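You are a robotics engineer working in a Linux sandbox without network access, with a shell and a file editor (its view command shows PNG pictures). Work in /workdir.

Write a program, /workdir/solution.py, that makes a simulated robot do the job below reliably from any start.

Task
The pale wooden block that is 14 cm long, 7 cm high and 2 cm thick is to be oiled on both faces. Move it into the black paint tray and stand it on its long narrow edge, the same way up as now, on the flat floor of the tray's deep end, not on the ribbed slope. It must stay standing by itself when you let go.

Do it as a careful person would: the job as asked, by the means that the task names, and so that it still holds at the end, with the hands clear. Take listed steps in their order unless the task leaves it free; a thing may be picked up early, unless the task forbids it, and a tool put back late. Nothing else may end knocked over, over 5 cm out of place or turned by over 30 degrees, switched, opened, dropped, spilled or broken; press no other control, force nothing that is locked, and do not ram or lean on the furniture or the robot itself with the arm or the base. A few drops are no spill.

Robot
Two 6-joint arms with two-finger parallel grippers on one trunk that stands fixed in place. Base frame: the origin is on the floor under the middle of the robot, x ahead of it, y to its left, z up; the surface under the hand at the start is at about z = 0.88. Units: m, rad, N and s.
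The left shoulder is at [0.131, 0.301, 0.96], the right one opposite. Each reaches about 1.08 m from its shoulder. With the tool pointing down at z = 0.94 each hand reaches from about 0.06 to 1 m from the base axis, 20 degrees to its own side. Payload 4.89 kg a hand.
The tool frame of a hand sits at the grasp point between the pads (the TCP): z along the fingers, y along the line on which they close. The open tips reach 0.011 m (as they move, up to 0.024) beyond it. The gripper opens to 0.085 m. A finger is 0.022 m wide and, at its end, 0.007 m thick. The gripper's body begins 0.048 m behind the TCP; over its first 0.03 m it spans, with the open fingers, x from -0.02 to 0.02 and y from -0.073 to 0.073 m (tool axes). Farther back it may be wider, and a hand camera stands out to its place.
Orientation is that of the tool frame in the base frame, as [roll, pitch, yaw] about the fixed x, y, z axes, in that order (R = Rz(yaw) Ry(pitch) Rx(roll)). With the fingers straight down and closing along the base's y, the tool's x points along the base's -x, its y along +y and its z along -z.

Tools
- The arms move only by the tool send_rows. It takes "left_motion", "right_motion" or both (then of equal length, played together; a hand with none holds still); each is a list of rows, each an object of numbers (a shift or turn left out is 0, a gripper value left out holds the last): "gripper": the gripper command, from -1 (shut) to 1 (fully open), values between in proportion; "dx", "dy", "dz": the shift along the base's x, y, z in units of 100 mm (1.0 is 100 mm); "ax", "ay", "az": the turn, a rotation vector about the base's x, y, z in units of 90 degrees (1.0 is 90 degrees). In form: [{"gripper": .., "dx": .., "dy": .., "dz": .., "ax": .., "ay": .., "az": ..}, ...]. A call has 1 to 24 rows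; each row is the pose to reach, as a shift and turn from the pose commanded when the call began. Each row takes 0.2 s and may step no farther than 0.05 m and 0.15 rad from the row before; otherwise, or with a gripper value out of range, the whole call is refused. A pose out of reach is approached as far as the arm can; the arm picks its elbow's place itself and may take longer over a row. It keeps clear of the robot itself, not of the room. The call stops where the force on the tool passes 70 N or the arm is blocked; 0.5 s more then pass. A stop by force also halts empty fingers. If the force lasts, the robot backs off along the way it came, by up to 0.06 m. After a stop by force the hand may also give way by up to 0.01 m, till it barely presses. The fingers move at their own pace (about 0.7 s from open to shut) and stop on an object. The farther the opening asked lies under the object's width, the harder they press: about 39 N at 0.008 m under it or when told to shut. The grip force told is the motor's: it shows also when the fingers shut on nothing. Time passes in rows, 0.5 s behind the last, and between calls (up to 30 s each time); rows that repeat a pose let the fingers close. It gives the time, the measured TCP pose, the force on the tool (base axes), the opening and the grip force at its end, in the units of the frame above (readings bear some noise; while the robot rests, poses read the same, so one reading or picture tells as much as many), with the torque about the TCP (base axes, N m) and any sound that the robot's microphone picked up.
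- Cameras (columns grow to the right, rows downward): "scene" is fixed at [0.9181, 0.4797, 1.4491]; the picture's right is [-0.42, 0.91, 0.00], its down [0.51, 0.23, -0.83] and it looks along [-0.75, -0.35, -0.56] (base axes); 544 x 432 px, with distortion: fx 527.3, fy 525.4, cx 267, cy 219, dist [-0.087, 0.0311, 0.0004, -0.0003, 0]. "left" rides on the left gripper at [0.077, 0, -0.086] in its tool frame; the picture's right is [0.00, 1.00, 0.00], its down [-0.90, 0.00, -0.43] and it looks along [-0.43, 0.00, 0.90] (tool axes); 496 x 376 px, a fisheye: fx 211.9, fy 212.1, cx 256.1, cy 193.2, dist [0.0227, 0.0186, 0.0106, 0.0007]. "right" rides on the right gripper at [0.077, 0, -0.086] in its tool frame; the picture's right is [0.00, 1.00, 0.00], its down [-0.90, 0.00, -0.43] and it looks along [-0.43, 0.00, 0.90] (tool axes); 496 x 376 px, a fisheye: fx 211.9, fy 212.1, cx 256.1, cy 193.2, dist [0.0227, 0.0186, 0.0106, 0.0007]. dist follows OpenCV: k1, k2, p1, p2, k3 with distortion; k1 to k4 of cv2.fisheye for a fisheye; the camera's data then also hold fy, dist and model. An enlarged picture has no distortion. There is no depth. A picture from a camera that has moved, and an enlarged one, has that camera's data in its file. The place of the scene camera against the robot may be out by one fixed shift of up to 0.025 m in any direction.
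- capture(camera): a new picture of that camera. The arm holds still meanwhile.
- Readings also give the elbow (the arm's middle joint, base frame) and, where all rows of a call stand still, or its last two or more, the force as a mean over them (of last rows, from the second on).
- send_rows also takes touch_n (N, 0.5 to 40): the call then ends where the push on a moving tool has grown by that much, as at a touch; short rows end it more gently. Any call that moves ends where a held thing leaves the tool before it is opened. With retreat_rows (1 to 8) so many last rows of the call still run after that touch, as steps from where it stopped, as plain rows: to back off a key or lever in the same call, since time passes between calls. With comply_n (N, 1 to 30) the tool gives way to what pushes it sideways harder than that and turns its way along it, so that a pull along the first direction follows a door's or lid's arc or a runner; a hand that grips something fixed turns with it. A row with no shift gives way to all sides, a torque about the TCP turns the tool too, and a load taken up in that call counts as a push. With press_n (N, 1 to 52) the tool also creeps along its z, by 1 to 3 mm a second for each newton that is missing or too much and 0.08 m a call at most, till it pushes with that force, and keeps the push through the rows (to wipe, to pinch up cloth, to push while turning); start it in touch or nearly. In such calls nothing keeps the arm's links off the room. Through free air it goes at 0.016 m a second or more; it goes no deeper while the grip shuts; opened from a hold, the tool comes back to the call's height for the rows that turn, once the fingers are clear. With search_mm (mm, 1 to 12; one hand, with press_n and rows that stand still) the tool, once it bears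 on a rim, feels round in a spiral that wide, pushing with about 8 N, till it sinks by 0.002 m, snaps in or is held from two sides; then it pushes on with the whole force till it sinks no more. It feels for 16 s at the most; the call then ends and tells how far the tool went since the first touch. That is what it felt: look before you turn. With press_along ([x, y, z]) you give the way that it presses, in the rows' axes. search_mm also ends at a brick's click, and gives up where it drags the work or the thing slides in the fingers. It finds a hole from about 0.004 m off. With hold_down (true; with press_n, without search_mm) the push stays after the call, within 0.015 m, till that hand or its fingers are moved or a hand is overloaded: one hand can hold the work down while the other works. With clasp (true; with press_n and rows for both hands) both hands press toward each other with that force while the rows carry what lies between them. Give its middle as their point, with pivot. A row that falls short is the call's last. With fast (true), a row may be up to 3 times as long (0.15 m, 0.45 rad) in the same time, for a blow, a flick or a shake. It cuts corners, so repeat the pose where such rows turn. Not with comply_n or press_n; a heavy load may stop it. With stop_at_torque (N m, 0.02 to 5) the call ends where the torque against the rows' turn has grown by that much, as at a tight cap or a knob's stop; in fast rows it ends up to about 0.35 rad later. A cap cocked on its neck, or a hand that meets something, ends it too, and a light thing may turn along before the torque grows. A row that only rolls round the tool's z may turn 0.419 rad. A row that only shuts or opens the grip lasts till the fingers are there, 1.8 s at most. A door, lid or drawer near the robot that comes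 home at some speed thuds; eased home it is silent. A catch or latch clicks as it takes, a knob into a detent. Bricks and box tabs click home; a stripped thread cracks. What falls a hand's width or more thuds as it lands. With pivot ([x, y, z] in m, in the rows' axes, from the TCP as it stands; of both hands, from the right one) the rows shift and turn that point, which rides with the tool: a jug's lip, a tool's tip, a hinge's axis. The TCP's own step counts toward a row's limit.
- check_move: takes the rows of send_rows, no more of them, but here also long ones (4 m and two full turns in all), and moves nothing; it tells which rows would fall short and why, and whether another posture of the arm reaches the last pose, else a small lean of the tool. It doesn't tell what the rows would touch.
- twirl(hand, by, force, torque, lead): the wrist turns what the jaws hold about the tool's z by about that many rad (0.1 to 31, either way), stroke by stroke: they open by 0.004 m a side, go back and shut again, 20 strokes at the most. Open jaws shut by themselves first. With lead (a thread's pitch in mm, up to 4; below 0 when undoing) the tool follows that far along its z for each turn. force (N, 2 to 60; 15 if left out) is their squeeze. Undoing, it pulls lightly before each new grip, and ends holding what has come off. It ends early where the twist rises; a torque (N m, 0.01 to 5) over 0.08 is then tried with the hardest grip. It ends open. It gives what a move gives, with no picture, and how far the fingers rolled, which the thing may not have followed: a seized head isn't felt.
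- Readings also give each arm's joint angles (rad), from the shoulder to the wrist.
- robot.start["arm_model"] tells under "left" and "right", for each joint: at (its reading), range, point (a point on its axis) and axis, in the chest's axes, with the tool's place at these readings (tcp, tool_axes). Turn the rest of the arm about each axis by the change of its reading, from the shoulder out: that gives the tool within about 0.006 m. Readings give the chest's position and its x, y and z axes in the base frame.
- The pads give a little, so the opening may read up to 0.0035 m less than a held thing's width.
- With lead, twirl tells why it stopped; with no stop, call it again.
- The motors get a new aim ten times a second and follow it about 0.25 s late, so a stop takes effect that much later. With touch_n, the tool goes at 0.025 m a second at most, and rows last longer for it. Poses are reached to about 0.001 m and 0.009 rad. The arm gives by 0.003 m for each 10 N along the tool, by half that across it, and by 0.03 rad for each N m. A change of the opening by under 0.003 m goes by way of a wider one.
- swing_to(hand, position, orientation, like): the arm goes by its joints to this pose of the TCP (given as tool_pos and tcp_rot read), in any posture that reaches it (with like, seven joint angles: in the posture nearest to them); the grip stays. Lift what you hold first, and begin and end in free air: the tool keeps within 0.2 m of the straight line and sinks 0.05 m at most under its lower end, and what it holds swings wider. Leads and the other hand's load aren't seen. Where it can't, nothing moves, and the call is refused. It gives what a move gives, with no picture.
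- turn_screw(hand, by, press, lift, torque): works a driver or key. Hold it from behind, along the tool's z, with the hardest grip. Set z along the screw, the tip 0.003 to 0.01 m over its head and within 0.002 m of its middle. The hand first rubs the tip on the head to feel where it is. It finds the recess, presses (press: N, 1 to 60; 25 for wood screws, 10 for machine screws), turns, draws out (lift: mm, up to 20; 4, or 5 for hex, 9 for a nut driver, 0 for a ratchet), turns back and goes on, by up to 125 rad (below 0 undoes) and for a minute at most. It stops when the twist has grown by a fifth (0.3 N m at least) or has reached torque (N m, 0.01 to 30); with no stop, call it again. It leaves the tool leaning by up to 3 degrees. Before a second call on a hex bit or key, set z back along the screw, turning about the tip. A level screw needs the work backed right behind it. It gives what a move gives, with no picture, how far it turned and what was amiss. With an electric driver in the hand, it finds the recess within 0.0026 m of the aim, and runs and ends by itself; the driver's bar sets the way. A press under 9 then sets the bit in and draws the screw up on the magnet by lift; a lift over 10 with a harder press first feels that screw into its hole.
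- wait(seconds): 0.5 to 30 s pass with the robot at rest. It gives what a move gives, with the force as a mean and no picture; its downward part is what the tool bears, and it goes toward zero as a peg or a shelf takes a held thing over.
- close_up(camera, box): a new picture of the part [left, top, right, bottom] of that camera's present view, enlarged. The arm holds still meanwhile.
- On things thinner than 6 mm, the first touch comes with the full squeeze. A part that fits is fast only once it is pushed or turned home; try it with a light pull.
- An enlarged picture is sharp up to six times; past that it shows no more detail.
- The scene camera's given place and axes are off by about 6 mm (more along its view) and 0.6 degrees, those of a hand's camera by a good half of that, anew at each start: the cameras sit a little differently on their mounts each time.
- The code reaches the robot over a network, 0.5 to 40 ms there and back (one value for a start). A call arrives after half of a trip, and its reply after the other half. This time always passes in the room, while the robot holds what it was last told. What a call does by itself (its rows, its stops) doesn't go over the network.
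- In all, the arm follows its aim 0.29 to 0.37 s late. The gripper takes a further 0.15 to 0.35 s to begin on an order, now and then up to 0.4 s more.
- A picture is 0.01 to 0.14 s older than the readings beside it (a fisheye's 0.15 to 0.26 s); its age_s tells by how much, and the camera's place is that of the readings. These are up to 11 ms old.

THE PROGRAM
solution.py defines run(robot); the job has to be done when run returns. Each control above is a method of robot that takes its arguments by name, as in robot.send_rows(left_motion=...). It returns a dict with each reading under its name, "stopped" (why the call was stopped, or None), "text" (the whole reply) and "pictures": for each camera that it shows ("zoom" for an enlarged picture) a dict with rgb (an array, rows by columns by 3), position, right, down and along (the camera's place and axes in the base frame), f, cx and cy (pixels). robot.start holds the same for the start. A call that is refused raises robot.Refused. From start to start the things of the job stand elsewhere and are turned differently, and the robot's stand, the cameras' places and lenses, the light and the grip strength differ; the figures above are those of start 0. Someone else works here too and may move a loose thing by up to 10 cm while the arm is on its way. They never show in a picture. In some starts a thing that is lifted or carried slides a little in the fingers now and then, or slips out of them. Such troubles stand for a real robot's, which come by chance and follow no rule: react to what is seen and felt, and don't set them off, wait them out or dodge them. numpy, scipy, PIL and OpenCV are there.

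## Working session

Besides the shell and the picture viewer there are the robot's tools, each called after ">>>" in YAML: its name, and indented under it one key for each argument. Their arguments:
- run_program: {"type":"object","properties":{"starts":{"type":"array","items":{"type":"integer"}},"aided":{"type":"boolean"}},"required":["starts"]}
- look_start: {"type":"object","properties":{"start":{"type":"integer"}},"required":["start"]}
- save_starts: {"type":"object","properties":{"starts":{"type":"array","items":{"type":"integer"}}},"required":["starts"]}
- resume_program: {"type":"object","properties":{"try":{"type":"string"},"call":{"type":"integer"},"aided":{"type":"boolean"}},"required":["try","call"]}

Start 0 reads:
t: 0.0
left_tool_pos: [0.4264, 0.4827, 1.1609]
left_tcp_rot: [3.141, 0.0, 3.141]
left_wrist_force: [-0.9, -0.2, 0.8]
left_ft_torque: [0.02, -0.04, 0.01]
left_finger_gap: 0.0851
left_grip_force: 0.1
left_joint angles: [-0.538, -0.342, 0.0, 1.805, 1.461, 1.571, -0.538]
left_elbow: [-0.0558, 0.3406, 1.3563]
right_tool_pos: [0.5557, 0.0727, 1.0733]
right_tcp_rot: [3.141, 0.0, -3.141]
right_wrist_force: [0.0, 0.1, 0.8]
right_ft_torque: [0.0, -0.01, 0.0]
right_finger_gap: 0.0852
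right_grip_force: 0.0
right_joint angles: [0.59, 0.476, 0.0, 1.152, 1.628, 1.571, 0.59]
right_elbow: [0.2195, -0.3076, 1.3361]
chest position: [-0.0001, -0.0001, 0.9602]
chest axes: [[1.0, 0.0, 0.0], [0.0, 1.0, 0.0], [0.0, 0.0, 1.0]]
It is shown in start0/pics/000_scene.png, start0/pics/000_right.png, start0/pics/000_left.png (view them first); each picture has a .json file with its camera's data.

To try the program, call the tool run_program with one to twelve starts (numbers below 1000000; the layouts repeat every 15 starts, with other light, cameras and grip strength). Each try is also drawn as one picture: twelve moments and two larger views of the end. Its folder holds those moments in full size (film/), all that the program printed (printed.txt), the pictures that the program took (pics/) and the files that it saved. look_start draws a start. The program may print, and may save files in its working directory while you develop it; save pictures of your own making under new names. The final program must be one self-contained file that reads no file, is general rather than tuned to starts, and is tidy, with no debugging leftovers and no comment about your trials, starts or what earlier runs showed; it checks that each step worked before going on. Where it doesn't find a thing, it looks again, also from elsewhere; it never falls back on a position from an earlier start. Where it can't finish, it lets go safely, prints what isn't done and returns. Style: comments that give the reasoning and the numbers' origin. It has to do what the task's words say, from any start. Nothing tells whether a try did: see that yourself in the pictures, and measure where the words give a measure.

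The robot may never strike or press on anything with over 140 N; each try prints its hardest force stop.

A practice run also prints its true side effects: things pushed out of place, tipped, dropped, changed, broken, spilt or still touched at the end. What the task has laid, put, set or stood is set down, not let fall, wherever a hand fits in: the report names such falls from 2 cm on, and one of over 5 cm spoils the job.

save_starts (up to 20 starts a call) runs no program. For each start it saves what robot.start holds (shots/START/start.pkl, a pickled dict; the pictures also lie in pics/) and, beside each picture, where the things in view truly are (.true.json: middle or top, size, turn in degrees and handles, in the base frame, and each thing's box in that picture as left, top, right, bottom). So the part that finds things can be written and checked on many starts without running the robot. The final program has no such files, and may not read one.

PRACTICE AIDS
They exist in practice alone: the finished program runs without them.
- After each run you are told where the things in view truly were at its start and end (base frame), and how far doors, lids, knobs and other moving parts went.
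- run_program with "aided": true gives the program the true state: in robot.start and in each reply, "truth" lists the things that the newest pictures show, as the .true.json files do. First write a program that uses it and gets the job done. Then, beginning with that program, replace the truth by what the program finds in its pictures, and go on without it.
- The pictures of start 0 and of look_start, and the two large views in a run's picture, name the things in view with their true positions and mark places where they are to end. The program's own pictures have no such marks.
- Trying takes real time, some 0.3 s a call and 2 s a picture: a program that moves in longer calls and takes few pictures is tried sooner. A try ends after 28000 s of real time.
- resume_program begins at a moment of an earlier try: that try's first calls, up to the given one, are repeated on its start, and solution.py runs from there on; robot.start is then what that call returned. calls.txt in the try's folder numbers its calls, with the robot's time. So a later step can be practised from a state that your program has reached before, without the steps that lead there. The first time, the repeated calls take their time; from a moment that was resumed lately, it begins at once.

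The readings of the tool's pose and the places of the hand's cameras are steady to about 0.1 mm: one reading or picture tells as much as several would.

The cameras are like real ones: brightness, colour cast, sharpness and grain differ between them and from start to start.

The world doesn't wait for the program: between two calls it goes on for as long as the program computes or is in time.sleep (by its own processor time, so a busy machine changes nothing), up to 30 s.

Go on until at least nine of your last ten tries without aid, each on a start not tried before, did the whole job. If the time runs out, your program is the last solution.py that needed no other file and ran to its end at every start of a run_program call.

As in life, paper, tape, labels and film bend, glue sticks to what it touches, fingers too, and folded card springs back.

```bash
cd /workdir; ls -R . | head -50; cat start0/pics/*.json; nproc; python -V
```

```text
.:
pics
start0

./pics:

./start0:
pics

./start0/pics:
000_left.json
000_left.png
000_right.json
000_right.png
000_scene.json
000_scene.png
{"position": [0.3499, 0.4831, 1.2482], "right": [0.0005, 1.0, 0.0008], "down": [0.9022, -0.0008, 0.4314], "along": [0.4314, 0.0005, -0.9022], "f": 211.9, "cx": 256.1, "cy": 193.2, "fy": 212.1, "dist": [0.0227, 0.0186, 0.0106, 0.0007], "model": "fisheye", "age_s": 0.19}{"position": [0.4794, 0.0729, 1.159], "right": [0.0011, 1.0, 0.0006], "down": [0.9023, -0.0013, 0.4311], "along": [0.4311, 0.0, -0.9023], "f": 211.9, "cx": 256.1, "cy": 193.2, "fy": 212.1, "dist": [0.0227, 0.0186, 0.0106, 0.0007], "model": "fisheye", "age_s": 0.199}{"position": [0.9181, 0.4797, 1.4491], "right": [-0.419, 0.908, 0.0], "down": [0.5057, 0.2333, -0.8306], "along": [-0.7542, -0.348, -0.5569], "f": 527.3, "cx": 267.0, "cy":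 219.0, "fy": 525.4, "dist": [-0.087, 0.0311, 0.0004, -0.0003, 0], "model": "radial", "age_s": 0.101}2
Python 3.13.15
```

View /workdir/start0/pics/000_scene.png

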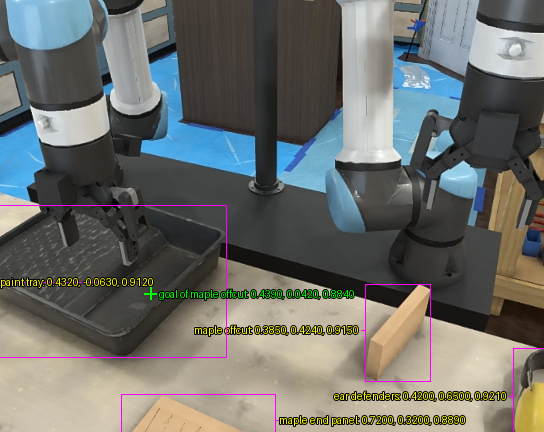

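View /workdir/start0/pics/000_right.png

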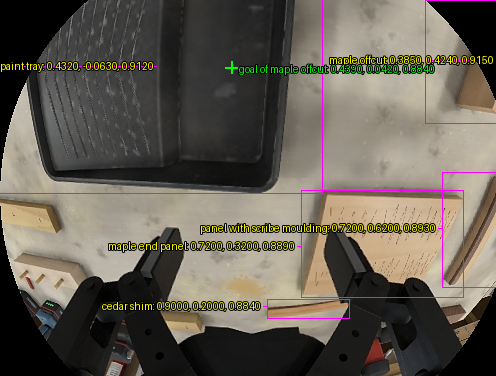

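View /workdir/start0/pics/000_left.png

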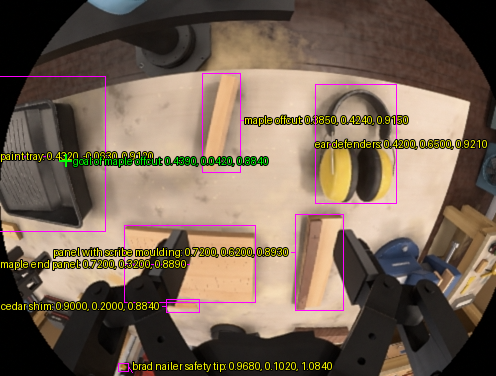

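>>> save_starts:
  starts: [0,1,2,3,4,5,6,7,8,9,10,11,12,13,14]

```text
shots/0: start.pkl, pics/000_scene.true.json, pics/000_right.true.json, pics/000_left.true.json
shots/1: start.pkl, pics/000_scene.true.json, pics/000_right.true.json, pics/000_left.true.json
shots/2: start.pkl, pics/000_scene.true.json, pics/000_right.true.json, pics/000_left.true.json
shots/3: start.pkl, pics/000_scene.true.json, pics/000_right.true.json, pics/000_left.true.json
shots/4: start.pkl, pics/000_scene.true.json, pics/000_right.true.json, pics/000_left.true.json
shots/5: start.pkl, pics/000_scene.true.json, pics/000_right.true.json, pics/000_left.true.json
shots/6: start.pkl, pics/000_scene.true.json, pics/000_right.true.json, pics/000_left.true.json
shots/7: start.pkl, pics/000_scene.true.json, pics/000_right.true.json, pics/000_left.true.json
shots/8: start.pkl, pics/000_scene.true.json, pics/000_right.true.json, pics/000_left.true.json
shots/9: start.pkl, pics/000_scene.true.json, pics/000_right.true.json, pics/000_left.true.json
shots/10: start.pkl, pics/000_scene.true.json, pics/000_right.true.json, pics/000_left.true.json
shots/11: start.pkl, pics/000_scene.true.json, pics/000_right.true.json, pics/000_left.true.json
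shots/12: start.pkl, pics/000_scene.true.json, pics/000_right.true.json, pics/000_left.true.json
shots/13: start.pkl, pics/000_scene.true.json, pics/000_right.true.json, pics/000_left.true.json
shots/14: start.pkl, pics/000_scene.true.json, pics/000_right.true.json, pics/000_left.true.json
```

```bash
cd /workdir; ls shots/0 shots/0/pics; cat shots/0/pics/*.true.json; python -c "
import pickle
s=pickle.load(open('shots/0/start.pkl','rb'))
for k,v in s.items():
    if k=='pictures':
        for c,p in v.items(): print(c,{a:(b if a!='rgb' else b.shape) for a,b in p.items()})
    else: print(k,v)
"
```

```text
shots/0:
pics
start.pkl

shots/0/pics:
000_left.json
000_left.png
000_left.true.json
000_right.json
000_right.png
000_right.true.json
000_scene.json
000_scene.png
000_scene.true.json
{"time_s": 0.0, "things": [{"name": "maple offcut", "centre": [0.385, 0.424, 0.915], "size": [0.14, 0.019, 0.07], "yaw": 165.0, "tilt": 0, "foot_top_z": [0.88, 0.95], "box": [202, 73, 240, 172]}, {"name": "paint tray", "top": [0.439, 0.042, 0.884], "size": [0.089, 0.23], "yaw": -94.0}, {"name": "paint tray", "centre": [0.432, -0.063, 0.912], "size": [0.34, 0.28, 0.065], "yaw": -94.0, "tilt": 0, "foot_top_z": [0.88, 0.945], "box": [-4, 76, 105, 231]}, {"name": "ear defenders", "centre": [0.42, 0.65, 0.921], "size": [0.126, 0.191, 0.082], "yaw": 90.0, "tilt": 0, "foot_top_z": [0.88, 0.962], "handles": [[0.33, 0.65, 0.897]], "box": [315, 84, 396, 203]}, {"name": "maple end panel", "centre": [0.72, 0.32, 0.889], "size": [0.3, 0.22, 0.019], "yaw": 88.0, "tilt": 0, "foot_top_z": [0.88, 0.899], "box": [124, 225, 255, 302]}, {"name": "cedar shim", "centre": [0.9, 0.2, 0.884], "size": [0.2, 0.034, 0.008], "yaw": 94.0, "tilt": 0, "foot_top_z": [0.88, 0.888], "box": [166, 299, 199, 312]}, {"name":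 "brad nailer safety tip", "centre": [0.968, 0.102, 1.084], "moves": "slides", "axis": [0.98, 0.17, 0.0], "now": -0.0, "shut_open": [0.0, 0.006], "box": [118, 363, 128, 371]}, {"name": "panel with scribe moulding", "centre": [0.72, 0.62, 0.893], "size": [0.3, 0.07, 0.027], "yaw": -179.0, "tilt": 0, "foot_top_z": [0.88, 0.907], "box": [295, 214, 343, 310]}]}{"time_s": 0.0, "things": [{"name": "maple offcut", "centre": [0.385, 0.424, 0.915], "size": [0.14, 0.019, 0.07], "yaw": 165.0, "tilt": 0, "foot_top_z": [0.88, 0.95], "box": [425, 0, 512, 123]}, {"name": "paint tray", "top": [0.439, 0.042, 0.884], "size": [0.089, 0.23], "yaw": -94.0}, {"name": "paint tray", "centre": [0.432, -0.063, 0.912], "size": [0.34, 0.28, 0.065], "yaw": -94.0, "tilt": 0, "foot_top_z": [0.88, 0.945], "box": [-5, -66, 322, 193]}, {"name": "ear defenders", "centre": [0.42, 0.65, 0.921], "size": [0.126, 0.191, 0.082], "yaw": 90.0, "tilt": 0, "foot_top_z": [0.88, 0.962], "handles": [[0.33, 0.65, 0.897]]}, {"name": "maple end panel", "centre": [0.72, 0.32, 0.889], "size": [0.3, 0.22, 0.019], "yaw": 88.0, "tilt": 0, "foot_top_z": [0.88, 0.899], "box": [301, 190, 463, 297]}, {"name": "cedar shim", "centre": [0.9, 0.2, 0.884], "size": [0.2, 0.034, 0.008], "yaw": 94.0, "tilt": 0, "foot_top_z": [0.88, 0.888], "box": [267, 299, 349, 318]}, {"name": "brad nailer safety tip", "centre": [0.968, 0.102, 1.084], "moves": "slides", "axis": [0.98, 0.17, 0.0], "now": -0.0, "shut_open": [0.0, 0.006]}, {"name": "panel with scribe moulding", "centre": [0.72, 0.62, 0.893], "size": [0.3, 0.07, 0.027], "yaw": -179.0, "tilt": 0, "foot_top_z": [0.88, 0.907], "box": [442, 172, 515, 287]}]}{"time_s": 0.0, "things": [{"name": "maple offcut", "centre": [0.385, 0.424, 0.915], "size": [0.14, 0.019, 0.07], "yaw": 165.0, "tilt": 0,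 "foot_top_z": [0.88, 0.95], "box": [365, 284, 430, 381]}, {"name": "paint tray", "top": [0.439, 0.042, 0.884], "size": [0.089, 0.23], "yaw": -94.0}, {"name": "paint tray", "centre": [0.432, -0.063, 0.912], "size": [0.34, 0.28, 0.065], "yaw": -94.0, "tilt": 0, "foot_top_z": [0.88, 0.945], "box": [-16, 205, 226, 357]}, {"name": "ear defenders", "centre": [0.42, 0.65, 0.921], "size": [0.126, 0.191, 0.082], "yaw": 90.0, "tilt": 0, "foot_top_z": [0.88, 0.962], "handles": [[0.33, 0.65, 0.897]], "box": [513, 348, 548, 442]}, {"name": "maple end panel", "centre": [0.72, 0.32, 0.889], "size": [0.3, 0.22, 0.019], "yaw": 88.0, "tilt": 0, "foot_top_z": [0.88, 0.899], "box": [121, 394, 275, 446]}, {"name": "cedar shim", "centre": [0.9, 0.2, 0.884], "size": [0.2, 0.034, 0.008], "yaw": 94.0, "tilt": 0, "foot_top_z": [0.88, 0.888]}, {"name": "brad nailer safety tip", "centre": [0.968, 0.102, 1.084], "moves": "slides", "axis": [0.98, 0.17, 0.0], "now": -0.0, "shut_open": [0.0, 0.006]}, {"name": "panel with scribe moulding", "centre": [0.72, 0.62, 0.893], "size": [0.3, 0.07, 0.027], "yaw": -179.0, "tilt": 0, "foot_top_z": [0.88, 0.907]}]}stopped None
text t: 0.0
left_tool_pos: [0.4264, 0.4827, 1.1609]
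left_tcp_rot: [3.141, 0.0, 3.141]
left_wrist_force: [-0.9, -0.2, 0.8]
left_ft_torque: [0.02, -0.04, 0.01]
left_finger_gap: 0.0851
left_grip_force: 0.1
left_joint angles: [-0.538, -0.342, 0.0, 1.805, 1.461, 1.571, -0.538]
left_elbow: [-0.0558, 0.3406, 1.3563]
right_tool_pos: [0.5557, 0.0727, 1.0733]
right_tcp_rot: [3.141, 0.0, -3.141]
right_wrist_force: [0.0, 0.1, 0.8]
right_ft_torque: [0.0, -0.01, 0.0]
right_finger_gap: 0.0852
right_grip_force: 0.0
right_joint angles: [0.59, 0.476, 0.0, 1.152, 1.628, 1.571, 0.59]
right_elbow: [0.2195, -0.3076, 1.3361]
chest position: [-0.0001, -0.0001, 0.9602]
chest axes: [[1.0, 0.0, 0.0], [0.0, 1.0, 0.0], [0.0, 0.0, 1.0]]
t 0.0
left_tool_pos [0.4264, 0.4827, 1.1609]
left_tcp_rot [3.141, 0.0, 3.141]
left_wrist_force [-0.9, -0.2, 0.8]
left_ft_torque [0.02, -0.04, 0.01]
left_finger_gap 0.0851
left_grip_force 0.1
left_joint angles [-0.538, -0.342, 0.0, 1.805, 1.461, 1.571, -0.538]
left_elbow [-0.0558, 0.3406, 1.3563]
right_tool_pos [0.5557, 0.0727, 1.0733]
right_tcp_rot [3.141, 0.0, -3.141]
right_wrist_force [0.0, 0.1, 0.8]
right_ft_torque [0.0, -0.01, 0.0]
right_finger_gap 0.0852
right_grip_force 0.0
right_joint angles [0.59, 0.476, 0.0, 1.152, 1.628, 1.571, 0.59]
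right_elbow [0.2195, -0.3076, 1.3361]
chest position [-0.0001, -0.0001, 0.9602]
chest axes [[1.0, 0.0, 0.0], [0.0, 1.0, 0.0], [0.0, 0.0, 1.0]]
scene {'position': array([0.9181, 0.4797, 1.4491]), 'right': array([-0.419,  0.908,  0.   ]), 'down': array([ 0.5057,  0.2333, -0.8306]), 'along': array([-0.7542, -0.348 , -0.5569]), 'f': 527.3, 'cx': 267.0, 'cy': 219.0, 'fy': 525.4, 'dist': array([-0.087 ,  0.0311,  0.0004, -0.0003,  0.    ]), 'model': 'radial', 'age_s': 0.101, 'rgb': (432, 544, 3)}
right {'position': array([0.4794, 0.0729, 1.159 ]), 'right': array([1.1e-03, 1.0e+00, 6.0e-04]), 'down': array([ 0.9023, -0.0013,  0.4311]), 'along': array([ 0.4311,  0.    , -0.9023]), 'f': 211.9, 'cx': 256.1, 'cy': 193.2, 'fy': 212.1, 'dist': array([0.0227, 0.0186, 0.0106, 0.0007]), 'model': 'fisheye', 'age_s': 0.199, 'rgb': (376, 496, 3)}
left {'position': array([0.3499, 0.4831, 1.2482]), 'right': array([5.e-04, 1.e+00, 8.e-04]), 'down': array([ 9.022e-01, -8.000e-04,  4.314e-01]), 'along': array([ 4.314e-01,  5.000e-04, -9.022e-01]), 'f': 211.9, 'cx': 256.1, 'cy': 193.2, 'fy': 212.1, 'dist': array([0.0227, 0.0186, 0.0106, 0.0007]), 'model': 'fisheye', 'age_s': 0.19, 'rgb': (376, 496, 3)}
arm_model {'left': {'at': [-0.53774, -0.34278, 0.0, 1.80397, 1.46119, 1.5708, -0.53774], 'range': [[-2.96706, 2.96706], [-1.65806, 1.95477], [0.0, 0.0], [0.03491, 2.86234], [-1.15192, 4.76475], [-2.96706, 2.96706], [-3.05433, 3.05433]], 'point': [[0.06, 0.42, 0.0], [0.1307, 0.3015, 0.0], [0.1307, 0.3015, 0.0], [-0.0591, 0.3408, 0.4003], [0.2756, 0.5404, 0.4431], [0.3406, 0.4313, 0.4431], [0.4265, 0.4825, 0.3431]], 'axis': [[0.0, 0.0, -1.0], [-0.5122, 0.8589, 0.0], [0.0, 0.0, 0.0], [-0.5122, 0.8589, 0.0], [0.5122, -0.8589, 0.0], [0.8589, 0.5122, 0.0], [0.0, 0.0, 1.0]], 'slides': [False, False, False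, False, False, False, False], 'tcp': [0.4265, 0.4825, 0.2011], 'tool_axes': [[-1.0, 0.0, 0.0], [0.0, 1.0, 0.0], [0.0, 0.0, -1.0]]}, 'right': {'at': [0.58957, 0.47595, 0.0, 1.15262, 1.62822, 1.57097, 0.5901], 'range': [[-2.96706, 2.96706], [-1.65806, 1.95477], [0.0, 0.0], [0.03491, 2.86234], [-1.15192, 4.76475], [-2.96706, 2.96706], [-3.05433, 3.05433]], 'point': [[0.06, -0.42, 0.0], [-0.0167, -0.3053, 0.0], [-0.0167, -0.3053, 0.0], [0.218, -0.3059, 0.3778], [0.5432, -0.0883, 0.3551], [0.4726, 0.0172, 0.3551], [0.5557, 0.0728, 0.2551]], 'axis': [[0.0, 0.0, 1.0], [-0.556, 0.8312, 0.0], [0.0, 0.0, 0.0], [-0.556, 0.8312, 0.0], [0.556, -0.8312, 0.0], [-0.8312, -0.556, 0.0003], [-0.0002, -0.0002, -1.0]], 'slides': [False, False, False, False, False, False, False], 'tcp': [0.5557, 0.0728, 0.1131], 'tool_axes': [[-1.0, 0.0006, 0.0002], [0.0006, 1.0, -0.0002], [-0.0002, -0.0002, -1.0]]}}
```

```bash
cd /workdir; cat > tl.py <<'E'
import pickle,json,numpy as np
from PIL import Image
for g in range(0,15,5):
    W=Image.new('RGB',(544+496*2,432*5))
    for i in range(5):
        s=pickle.load(open(f'shots/{g+i}/start.pkl','rb'))
        x=0
        for c in ('scene','left','right'):
            if c in s['pictures']:
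                W.paste(Image.fromarray(s['pictures'][c]['rgb']),(x,432*i))
            x+=544 if c=='scene' else 496
    W.save(f'pics/ov{g}.png')
for i in range(15):
    s=pickle.load(open(f'shots/{i}/start.pkl','rb'))
    print(i,s['left_tool_pos'],s['right_tool_pos'],s['left_tcp_rot'],s['right_tcp_rot'],s['pictures']['scene']['position'],s['chest position'])
    T={}
    for c in ('scene','left','right'):
        for t in json.load(open(f'shots/{i}/pics/000_{c}.true.json')):
            T[t['name']]=t
    for n,t in T.items():
        print('    ',{k:v for k,v in t.items() if k!='box'})
E
python tl.py
```

```text
0 [0.4264, 0.4827, 1.1609] [0.5557, 0.0727, 1.0733] [3.141, 0.0, 3.141] [3.141, 0.0, -3.141] [0.9181 0.4797 1.4491] [-0.0001, -0.0001, 0.9602]Traceback (most recent call last):
  File "/workdir/tl.py", line 19, in <module>
    T[t['name']]=t
      ~^^^^^^^^
TypeError: string indices must be integers, not 'str'
```

```bash
cd /workdir; cat > tl.py <<'E'
import pickle,json,numpy as np
for i in range(15):
    s=pickle.load(open(f'shots/{i}/start.pkl','rb'))
    print(i,s['left_tool_pos'],s['right_tool_pos'],s['left_tcp_rot'],s['right_tcp_rot'],s['pictures']['scene']['position'],s['chest position'])
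    T={}
    for c in ('scene','left','right'):
        for t in json.load(open(f'shots/{i}/pics/000_{c}.true.json'))['things']:
            T[t['name']+('top' if 'top' in t else '')]=t
    for n,t in T.items():
        print('    ',n,t.get('centre',t.get('top')),t.get('size'),t.get('yaw'),t.get('foot_top_z'))
E
python tl.py
```

```text
0 [0.4264, 0.4827, 1.1609] [0.5557, 0.0727, 1.0733] [3.141, 0.0, 3.141] [3.141, 0.0, -3.141] [0.9181 0.4797 1.4491] [-0.0001, -0.0001, 0.9602]
     maple offcut [0.385, 0.424, 0.915] [0.14, 0.019, 0.07] 165.0 [0.88, 0.95]
     paint traytop [0.439, 0.042, 0.884] [0.089, 0.23] -94.0 None
     paint tray [0.432, -0.063, 0.912] [0.34, 0.28, 0.065] -94.0 [0.88, 0.945]
     ear defenders [0.42, 0.65, 0.921] [0.126, 0.191, 0.082] 90.0 [0.88, 0.962]
     maple end panel [0.72, 0.32, 0.889] [0.3, 0.22, 0.019] 88.0 [0.88, 0.899]
     cedar shim [0.9, 0.2, 0.884] [0.2, 0.034, 0.008] 94.0 [0.88, 0.888]
     brad nailer safety tip [0.968, 0.102, 1.084] None None None
     panel with scribe moulding [0.72, 0.62, 0.893] [0.3, 0.07, 0.027] -179.0 [0.88, 0.907]
1 [0.5429, 0.3443, 1.1468] [0.54, -0.1504, 1.147] [3.142, 0.0, 3.141] [-3.142, 0.0, 3.141] [1.0293 0.2583 1.3864] [-0.0001, -0.0001, 0.96]
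     maple offcut [0.51, 0.253, 0.915] [0.14, 0.019, 0.07] 137.0 [0.88, 0.95]
     paint traytop [0.458, -0.077, 0.884] [0.089, 0.23] 9.0 None
     paint tray [0.562, -0.061, 0.912] [0.34, 0.28, 0.065] 9.0 [0.88, 0.945]
     maple end panel [0.72, 0.32, 0.889] [0.3, 0.22, 0.019] 88.0 [0.88, 0.899]
     ear defenders [0.42, 0.65, 0.921] [0.126, 0.191, 0.082] 90.0 [0.88, 0.962]
     panel with scribe moulding [0.72, 0.62, 0.893] [0.3, 0.07, 0.027] -179.0 [0.88, 0.907]
     dowel 3 [0.827, -0.4, 0.93] None None None
     corner glue block [0.9, -0.185, 0.895] [0.12, 0.045, 0.03] 95.0 [0.88, 0.91]
2 [0.3419, 0.5001, 1.1659] [0.4712, 0.0536, 1.141] [3.142, 0.0, 3.142] [3.141, 0.0, -3.141] [ 0.9603 -0.3278  1.9816] [-0.0001, 0.0001, 0.96]
     maple offcut [0.404, 0.524, 0.915] [0.14, 0.019, 0.07] -168.0 [0.88, 0.95]
     paint traytop [0.66, 0.022, 0.884] [0.089, 0.23] -101.0 None
     paint tray [0.64, -0.082, 0.912] [0.34, 0.28, 0.065] -101.0 [0.88, 0.945]
     ear defenders [0.42, 0.7, 0.921] [0.126, 0.191, 0.082] 90.0 [0.88, 0.962]
3 [0.6716, 0.4113, 1.0692] [0.5516, -0.0997, 1.0927] [-3.141, 0.0, 3.141] [3.14, 0.002, -3.141] [ 1.0114 -0.3048  1.5447] [-0.0002, -0.0001, 0.96]
     maple offcut [0.544, 0.23, 0.915] [0.14, 0.019, 0.07] -35.0 [0.88, 0.95]
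     paint traytop [0.684, -0.08, 0.884] [0.089, 0.23] -176.0 None
     paint tray [0.579, -0.087, 0.912] [0.34, 0.28, 0.065] -176.0 [0.88, 0.945]
     maple end panel [0.77, 0.32, 0.889] [0.3, 0.22, 0.019] 88.0 [0.88, 0.899]
     panel with scribe moulding [0.77, 0.62, 0.893] [0.3, 0.07, 0.027] -179.0 [0.88, 0.907]
     ear defenders [0.47, 0.65, 0.921] [0.126, 0.191, 0.082] 90.0 [0.88, 0.962]
     cedar shim [0.95, 0.2, 0.884] [0.2, 0.034, 0.008] 94.0 [0.88, 0.888]
     orbital sander [1.099, 0.384, 0.96] [0.217, 0.116, 0.12] 110.0 [0.9, 1.02]
     corner glue block [0.95, -0.066, 0.895] [0.12, 0.045, 0.03] 95.0 [0.88, 0.91]
4 [0.4929, 0.2669, 1.1375] [0.5968, -0.18, 1.0604] [3.142, 0.0, 3.141] [-3.142, 0.0, 3.141] [0.2702 0.6927 1.3817] [0.0, -0.0001, 0.9598]
     maple offcut [0.439, 0.2, 0.915] [0.14, 0.019, 0.07] 109.0 [0.88, 0.95]
     paint traytop [0.381, -0.048, 0.884] [0.089, 0.23] -11.0 None
     paint tray [0.484, -0.069, 0.912] [0.34, 0.28, 0.065] -11.0 [0.88, 0.945]
     maple end panel [0.72, 0.32, 0.889] [0.3, 0.22, 0.019] 88.0 [0.88, 0.899]
     dowel 3 [0.827, -0.4, 0.93] None None None
     corner glue block [0.9, -0.065, 0.895] [0.12, 0.045, 0.03] 95.0 [0.88, 0.91]
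     hanging cleat [0.66, -0.5, 0.889] [0.3, 0.06, 0.019] 87.0 [0.88, 0.899]
     dowel 2 [0.83, -0.48, 0.93] None None None
     dowelled rail [0.83, -0.48, 0.899] [0.26, 0.06, 0.038] 92.0 [0.88, 0.918]
     ear defenders [0.42, 0.65, 0.921] [0.126, 0.191, 0.082] 90.0 [0.88, 0.962]
5 [0.5001, 0.2536, 1.1323] [0.6529, -0.2819, 1.0679] [3.142, 0.0, 3.141] [3.141, 0.0, 3.141] [ 0.9832 -0.2006  1.6351] [0.0, -0.0001, 0.9598]
     maple offcut [0.374, 0.242, 0.915] [0.14, 0.019, 0.07] -9.0 [0.88, 0.95]
     paint traytop [0.619, -0.21, 0.884] [0.089, 0.23] 92.0 None
     dowel 3 [0.777, -0.45, 0.93] None None None
     paint tray [0.616, -0.105, 0.912] [0.34, 0.28, 0.065] 92.0 [0.88, 0.945]
     corner glue block [0.85, -0.225, 0.895] [0.12, 0.045, 0.03] 95.0 [0.88, 0.91]
     maple end panel [0.67, 0.27, 0.889] [0.3, 0.22, 0.019] 88.0 [0.88, 0.899]
     dowel 2 [0.78, -0.53, 0.93] None None None
     hanging cleat [0.61, -0.55, 0.889] [0.3, 0.06, 0.019] 87.0 [0.88, 0.899]
     dowelled rail [0.78, -0.53, 0.899] [0.26, 0.06, 0.038] 92.0 [0.88, 0.918]
     dowel 1 [0.783, -0.61, 0.93] None None None
     battery charger cord [1.003, -0.222, 0.931] None None None
     battery charger plug [1.034, -0.15, 1.0] [0.028, 0.026, 0.03] -90.0 [0.987, 1.013]
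     ear defenders [0.37, 0.6, 0.921] [0.126, 0.191, 0.082] 90.0 [0.88, 0.962]
     battery pack [1.04, -0.4, 0.954] [0.105, 0.07, 0.046] -90.0 [0.931, 0.977]
     brad nailer safety tip [0.918, 0.052, 1.084] None None None
     panel with scribe moulding [0.67, 0.57, 0.893] [0.3, 0.07, 0.027] -179.0 [0.88, 0.907]
6 [0.5423, 0.5306, 1.1023] [0.6531, -0.2819, 1.0678] [-3.142, 0.0, 3.141] [3.141, 0.0, -3.141] [ 1.097  -0.0708  1.5723] [0.0001, 0.0, 0.96]
     maple offcut [0.414, 0.326, 0.915] [0.14, 0.019, 0.07] -163.0 [0.88, 0.95]
     paint traytop [0.433, -0.013, 0.884] [0.089, 0.23] -65.0 None
     ear defenders [0.42, 0.65, 0.921] [0.126, 0.191, 0.082] 90.0 [0.88, 0.962]
     dowel 3 [0.827, -0.4, 0.93] None None None
     hanging cleat [0.66, -0.5, 0.889] [0.3, 0.06, 0.019] 87.0 [0.88, 0.899]
     paint tray [0.477, -0.109, 0.912] [0.34, 0.28, 0.065] -65.0 [0.88, 0.945]
     panel with scribe moulding [0.72, 0.62, 0.893] [0.3, 0.07, 0.027] -179.0 [0.88, 0.907]
     dowelled rail [0.83, -0.48, 0.899] [0.26, 0.06, 0.038] 92.0 [0.88, 0.918]
     corner glue block [0.9, -0.177, 0.895] [0.12, 0.045, 0.03] 95.0 [0.88, 0.91]
     maple end panel [0.72, 0.32, 0.889] [0.3, 0.22, 0.019] 88.0 [0.88, 0.899]
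     dowel 1 [0.833, -0.56, 0.93] None None None
     battery charger cord [1.053, -0.172, 0.931] None None None
     bench vise jaw [0.72, 0.907, 0.963] None None None
7 [0.4946, 0.2643, 1.1514] [0.6529, -0.282, 1.0677] [3.142, 0.0, 3.141] [-3.141, 0.0, -3.142] [1.141  0.2117 1.8885] [0.0, -0.0, 0.9598]
     maple offcut [0.372, 0.252, 0.915] [0.14, 0.019, 0.07] -29.0 [0.88, 0.95]
     paint traytop [0.49, -0.167, 0.884] [0.089, 0.23] 30.0 None
     paint tray [0.582, -0.115, 0.912] [0.34, 0.28, 0.065] 30.0 [0.88, 0.945]
     dowel 3 [0.827, -0.4, 0.93] None None None
     hanging cleat [0.66, -0.5, 0.889] [0.3, 0.06, 0.019] 87.0 [0.88, 0.899]
     dowel 2 [0.83, -0.48, 0.93] None None None
     corner glue block [0.855, -0.12, 0.895] [0.12, 0.045, 0.03] 95.0 [0.88, 0.91]
     dowelled rail [0.83, -0.48, 0.899] [0.26, 0.06, 0.038] 92.0 [0.88, 0.918]
     maple end panel [0.72, 0.32, 0.889] [0.3, 0.22, 0.019] 88.0 [0.88, 0.899]
     dowel 1 [0.833, -0.56, 0.93] None None None
     battery charger cord [1.053, -0.172, 0.931] None None None
8 [0.6058, 0.5341, 1.0733] [0.5599, -0.0261, 1.0798] [3.141, 0.0, -3.141] [-3.142, 0.0, 3.142] [1.078  0.3265 1.4764] [0.0001, 0.0, 0.9599]
     maple offcut [0.41, 0.41, 0.915] [0.14, 0.019, 0.07] -82.0 [0.88, 0.95]
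     paint traytop [0.49, -0.012, 0.884] [0.089, 0.23] -111.0 None
     panel with scribe moulding [0.72, 0.62, 0.893] [0.3, 0.07, 0.027] -179.0 [0.88, 0.907]
     paint tray [0.453, -0.111, 0.912] [0.34, 0.28, 0.065] -111.0 [0.88, 0.945]
     ear defenders [0.42, 0.65, 0.921] [0.126, 0.191, 0.082] 90.0 [0.88, 0.962]
     maple end panel [0.72, 0.32, 0.889] [0.3, 0.22, 0.019] 88.0 [0.88, 0.899]
     corner glue block [0.9, -0.083, 0.895] [0.12, 0.045, 0.03] 95.0 [0.88, 0.91]
     bench vise jaw [0.72, 0.907, 0.963] None None None
     cedar shim [0.9, 0.2, 0.884] [0.2, 0.034, 0.008] 94.0 [0.88, 0.888]
9 [0.5581, 0.3487, 1.1492] [0.542, -0.1432, 1.1637] [3.141, 0.0, -3.141] [-3.142, 0.0, -3.141] [0.816  0.3154 1.6357] [-0.0001, 0.0001, 0.96]
     maple offcut [0.379, 0.221, 0.915] [0.14, 0.019, 0.07] 43.0 [0.88, 0.95]
     paint traytop [0.394, -0.158, 0.884] [0.089, 0.23] 3.0 None
     paint tray [0.499, -0.153, 0.913] [0.34, 0.28, 0.065] 3.0 [0.88, 0.945]
     maple end panel [0.72, 0.32, 0.889] [0.3, 0.22, 0.019] 88.0 [0.88, 0.899]
     ear defenders [0.42, 0.65, 0.921] [0.126, 0.191, 0.082] 90.0 [0.88, 0.962]
     panel with scribe moulding [0.72, 0.62, 0.893] [0.3, 0.07, 0.027] -179.0 [0.88, 0.907]
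     dowel 3 [0.827, -0.4, 0.93] None None None
10 [0.5768, 0.222, 1.0624] [0.6423, -0.3732, 1.0852] [3.141, 0.0, 3.141] [3.141, 0.0, 3.141] [ 0.9811 -0.162   1.5886] [0.0, -0.0002, 0.9599]
     maple offcut [0.547, 0.128, 0.915] [0.14, 0.019, 0.07] 137.0 [0.88, 0.95]
     paint traytop [0.457, -0.253, 0.884] [0.089, 0.23] 89.0 None
     maple end panel [0.77, 0.27, 0.889] [0.3, 0.22, 0.019] 88.0 [0.88, 0.899]
     hanging cleat [0.71, -0.55, 0.889] [0.3, 0.06, 0.019] 87.0 [0.88, 0.899]
     dowel 3 [0.877, -0.45, 0.93] None None None
     dowel 2 [0.88, -0.53, 0.93] None None None
     corner glue block [0.835, -0.17, 0.895] [0.12, 0.045, 0.03] 95.0 [0.88, 0.91]
     dowelled rail [0.88, -0.53, 0.899] [0.26, 0.06, 0.038] 92.0 [0.88, 0.918]
     paint tray [0.458, -0.148, 0.913] [0.34, 0.28, 0.065] 89.0 [0.88, 0.945]
     ear defenders [0.47, 0.6, 0.921] [0.126, 0.191, 0.082] 90.0 [0.88, 0.962]
     cedar shim [0.95, 0.15, 0.884] [0.2, 0.034, 0.008] 94.0 [0.88, 0.888]
     panel with scribe moulding [0.77, 0.57, 0.893] [0.3, 0.07, 0.027] -179.0 [0.88, 0.907]
11 [0.6171, 0.4438, 1.1153] [0.465, -0.094, 1.1661] [-3.141, 0.0, 3.141] [-3.141, 0.0, 3.142] [0.9569 0.0397 1.5652] [0.0, 0.0, 0.96]
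     maple offcut [0.51, 0.221, 0.915] [0.14, 0.019, 0.07] 148.0 [0.88, 0.95]
     paint traytop [0.53, 0.055, 0.884] [0.089, 0.23] -93.0 None
     paint tray [0.525, -0.05, 0.912] [0.34, 0.28, 0.065] -93.0 [0.88, 0.945]
     maple end panel [0.72, 0.32, 0.889] [0.3, 0.22, 0.019] 88.0 [0.88, 0.899]
     panel with scribe moulding [0.72, 0.62, 0.893] [0.3, 0.07, 0.027] -179.0 [0.88, 0.907]
     ear defenders [0.42, 0.65, 0.921] [0.126, 0.191, 0.082] 90.0 [0.88, 0.962]
12 [0.567, 0.4623, 1.0984] [0.5538, -0.087, 1.0841] [-3.141, 0.0, 3.141] [3.141, 0.0, 3.141] [1.0924 0.4528 1.5006] [-0.0001, 0.0001, 0.9601]
     maple offcut [0.516, 0.419, 0.915] [0.14, 0.019, 0.07] 46.0 [0.88, 0.95]
     paint traytop [0.604, -0.104, 0.884] [0.089, 0.23] -7.0 None
     paint tray [0.709, -0.117, 0.912] [0.34, 0.28, 0.065] -7.0 [0.88, 0.945]
     ear defenders [0.47, 0.7, 0.921] [0.126, 0.191, 0.082] 90.0 [0.88, 0.962]
     maple end panel [0.77, 0.37, 0.889] [0.3, 0.22, 0.019] 88.0 [0.88, 0.899]
     panel with scribe moulding [0.77, 0.67, 0.893] [0.3, 0.07, 0.027] -179.0 [0.88, 0.907]
     corner glue block [0.95, -0.103, 0.895] [0.12, 0.045, 0.03] 95.0 [0.88, 0.91]
     hanging cleat [0.71, -0.45, 0.889] [0.3, 0.06, 0.019] 87.0 [0.88, 0.899]
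     dowel 3 [0.877, -0.35, 0.93] None None None
13 [0.5191, 0.3456, 1.1427] [0.553, -0.0922, 1.0897] [-3.142, 0.0, 3.141] [3.14, 0.0, 3.141] [0.0587 0.8671 1.8565] [-0.0001, -0.0, 0.9599]
     maple offcut [0.476, 0.364, 0.915] [0.14, 0.019, 0.07] -108.0 [0.88, 0.95]
     paint traytop [0.466, -0.162, 0.884] [0.089, 0.23] 21.0 None
     paint tray [0.565, -0.125, 0.912] [0.34, 0.28, 0.065] 21.0 [0.88, 0.945]
     maple end panel [0.77, 0.32, 0.889] [0.3, 0.22, 0.019] 88.0 [0.88, 0.899]
     corner glue block [0.865, -0.12, 0.895] [0.12, 0.045, 0.03] 95.0 [0.88, 0.91]
     ear defenders [0.47, 0.65, 0.921] [0.126, 0.191, 0.082] 90.0 [0.88, 0.962]
     panel with scribe moulding [0.77, 0.62, 0.893] [0.3, 0.07, 0.027] -179.0 [0.88, 0.907]
14 [0.5739, 0.5412, 1.0735] [0.5596, -0.0278, 1.0919] [-3.142, 0.0, 3.141] [3.14, 0.0, 3.141] [ 0.992  -0.2952  1.5677] [-0.0, 0.0, 0.96]
     maple offcut [0.337, 0.386, 0.915] [0.14, 0.019, 0.07] -34.0 [0.88, 0.95]
     paint traytop [0.565, -0.141, 0.884] [0.089, 0.23] 161.0 None
     panel with scribe moulding [0.67, 0.62, 0.893] [0.3, 0.07, 0.027] -179.0 [0.88, 0.907]
     paint tray [0.465, -0.107, 0.912] [0.34, 0.28, 0.065] 161.0 [0.88, 0.945]
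     ear defenders [0.37, 0.65, 0.921] [0.126, 0.191, 0.082] 90.0 [0.88, 0.962]
     maple end panel [0.67, 0.32, 0.889] [0.3, 0.22, 0.019] 88.0 [0.88, 0.899]
     corner glue block [0.85, -0.062, 0.895] [0.12, 0.045, 0.03] 95.0 [0.88, 0.91]
     brad nailer safety tip [0.918, 0.102, 1.084] None None None
     bench vise jaw [0.67, 0.908, 0.963] None None None
     cedar shim [0.85, 0.2, 0.884] [0.2, 0.034, 0.008] 94.0 [0.88, 0.888]
```

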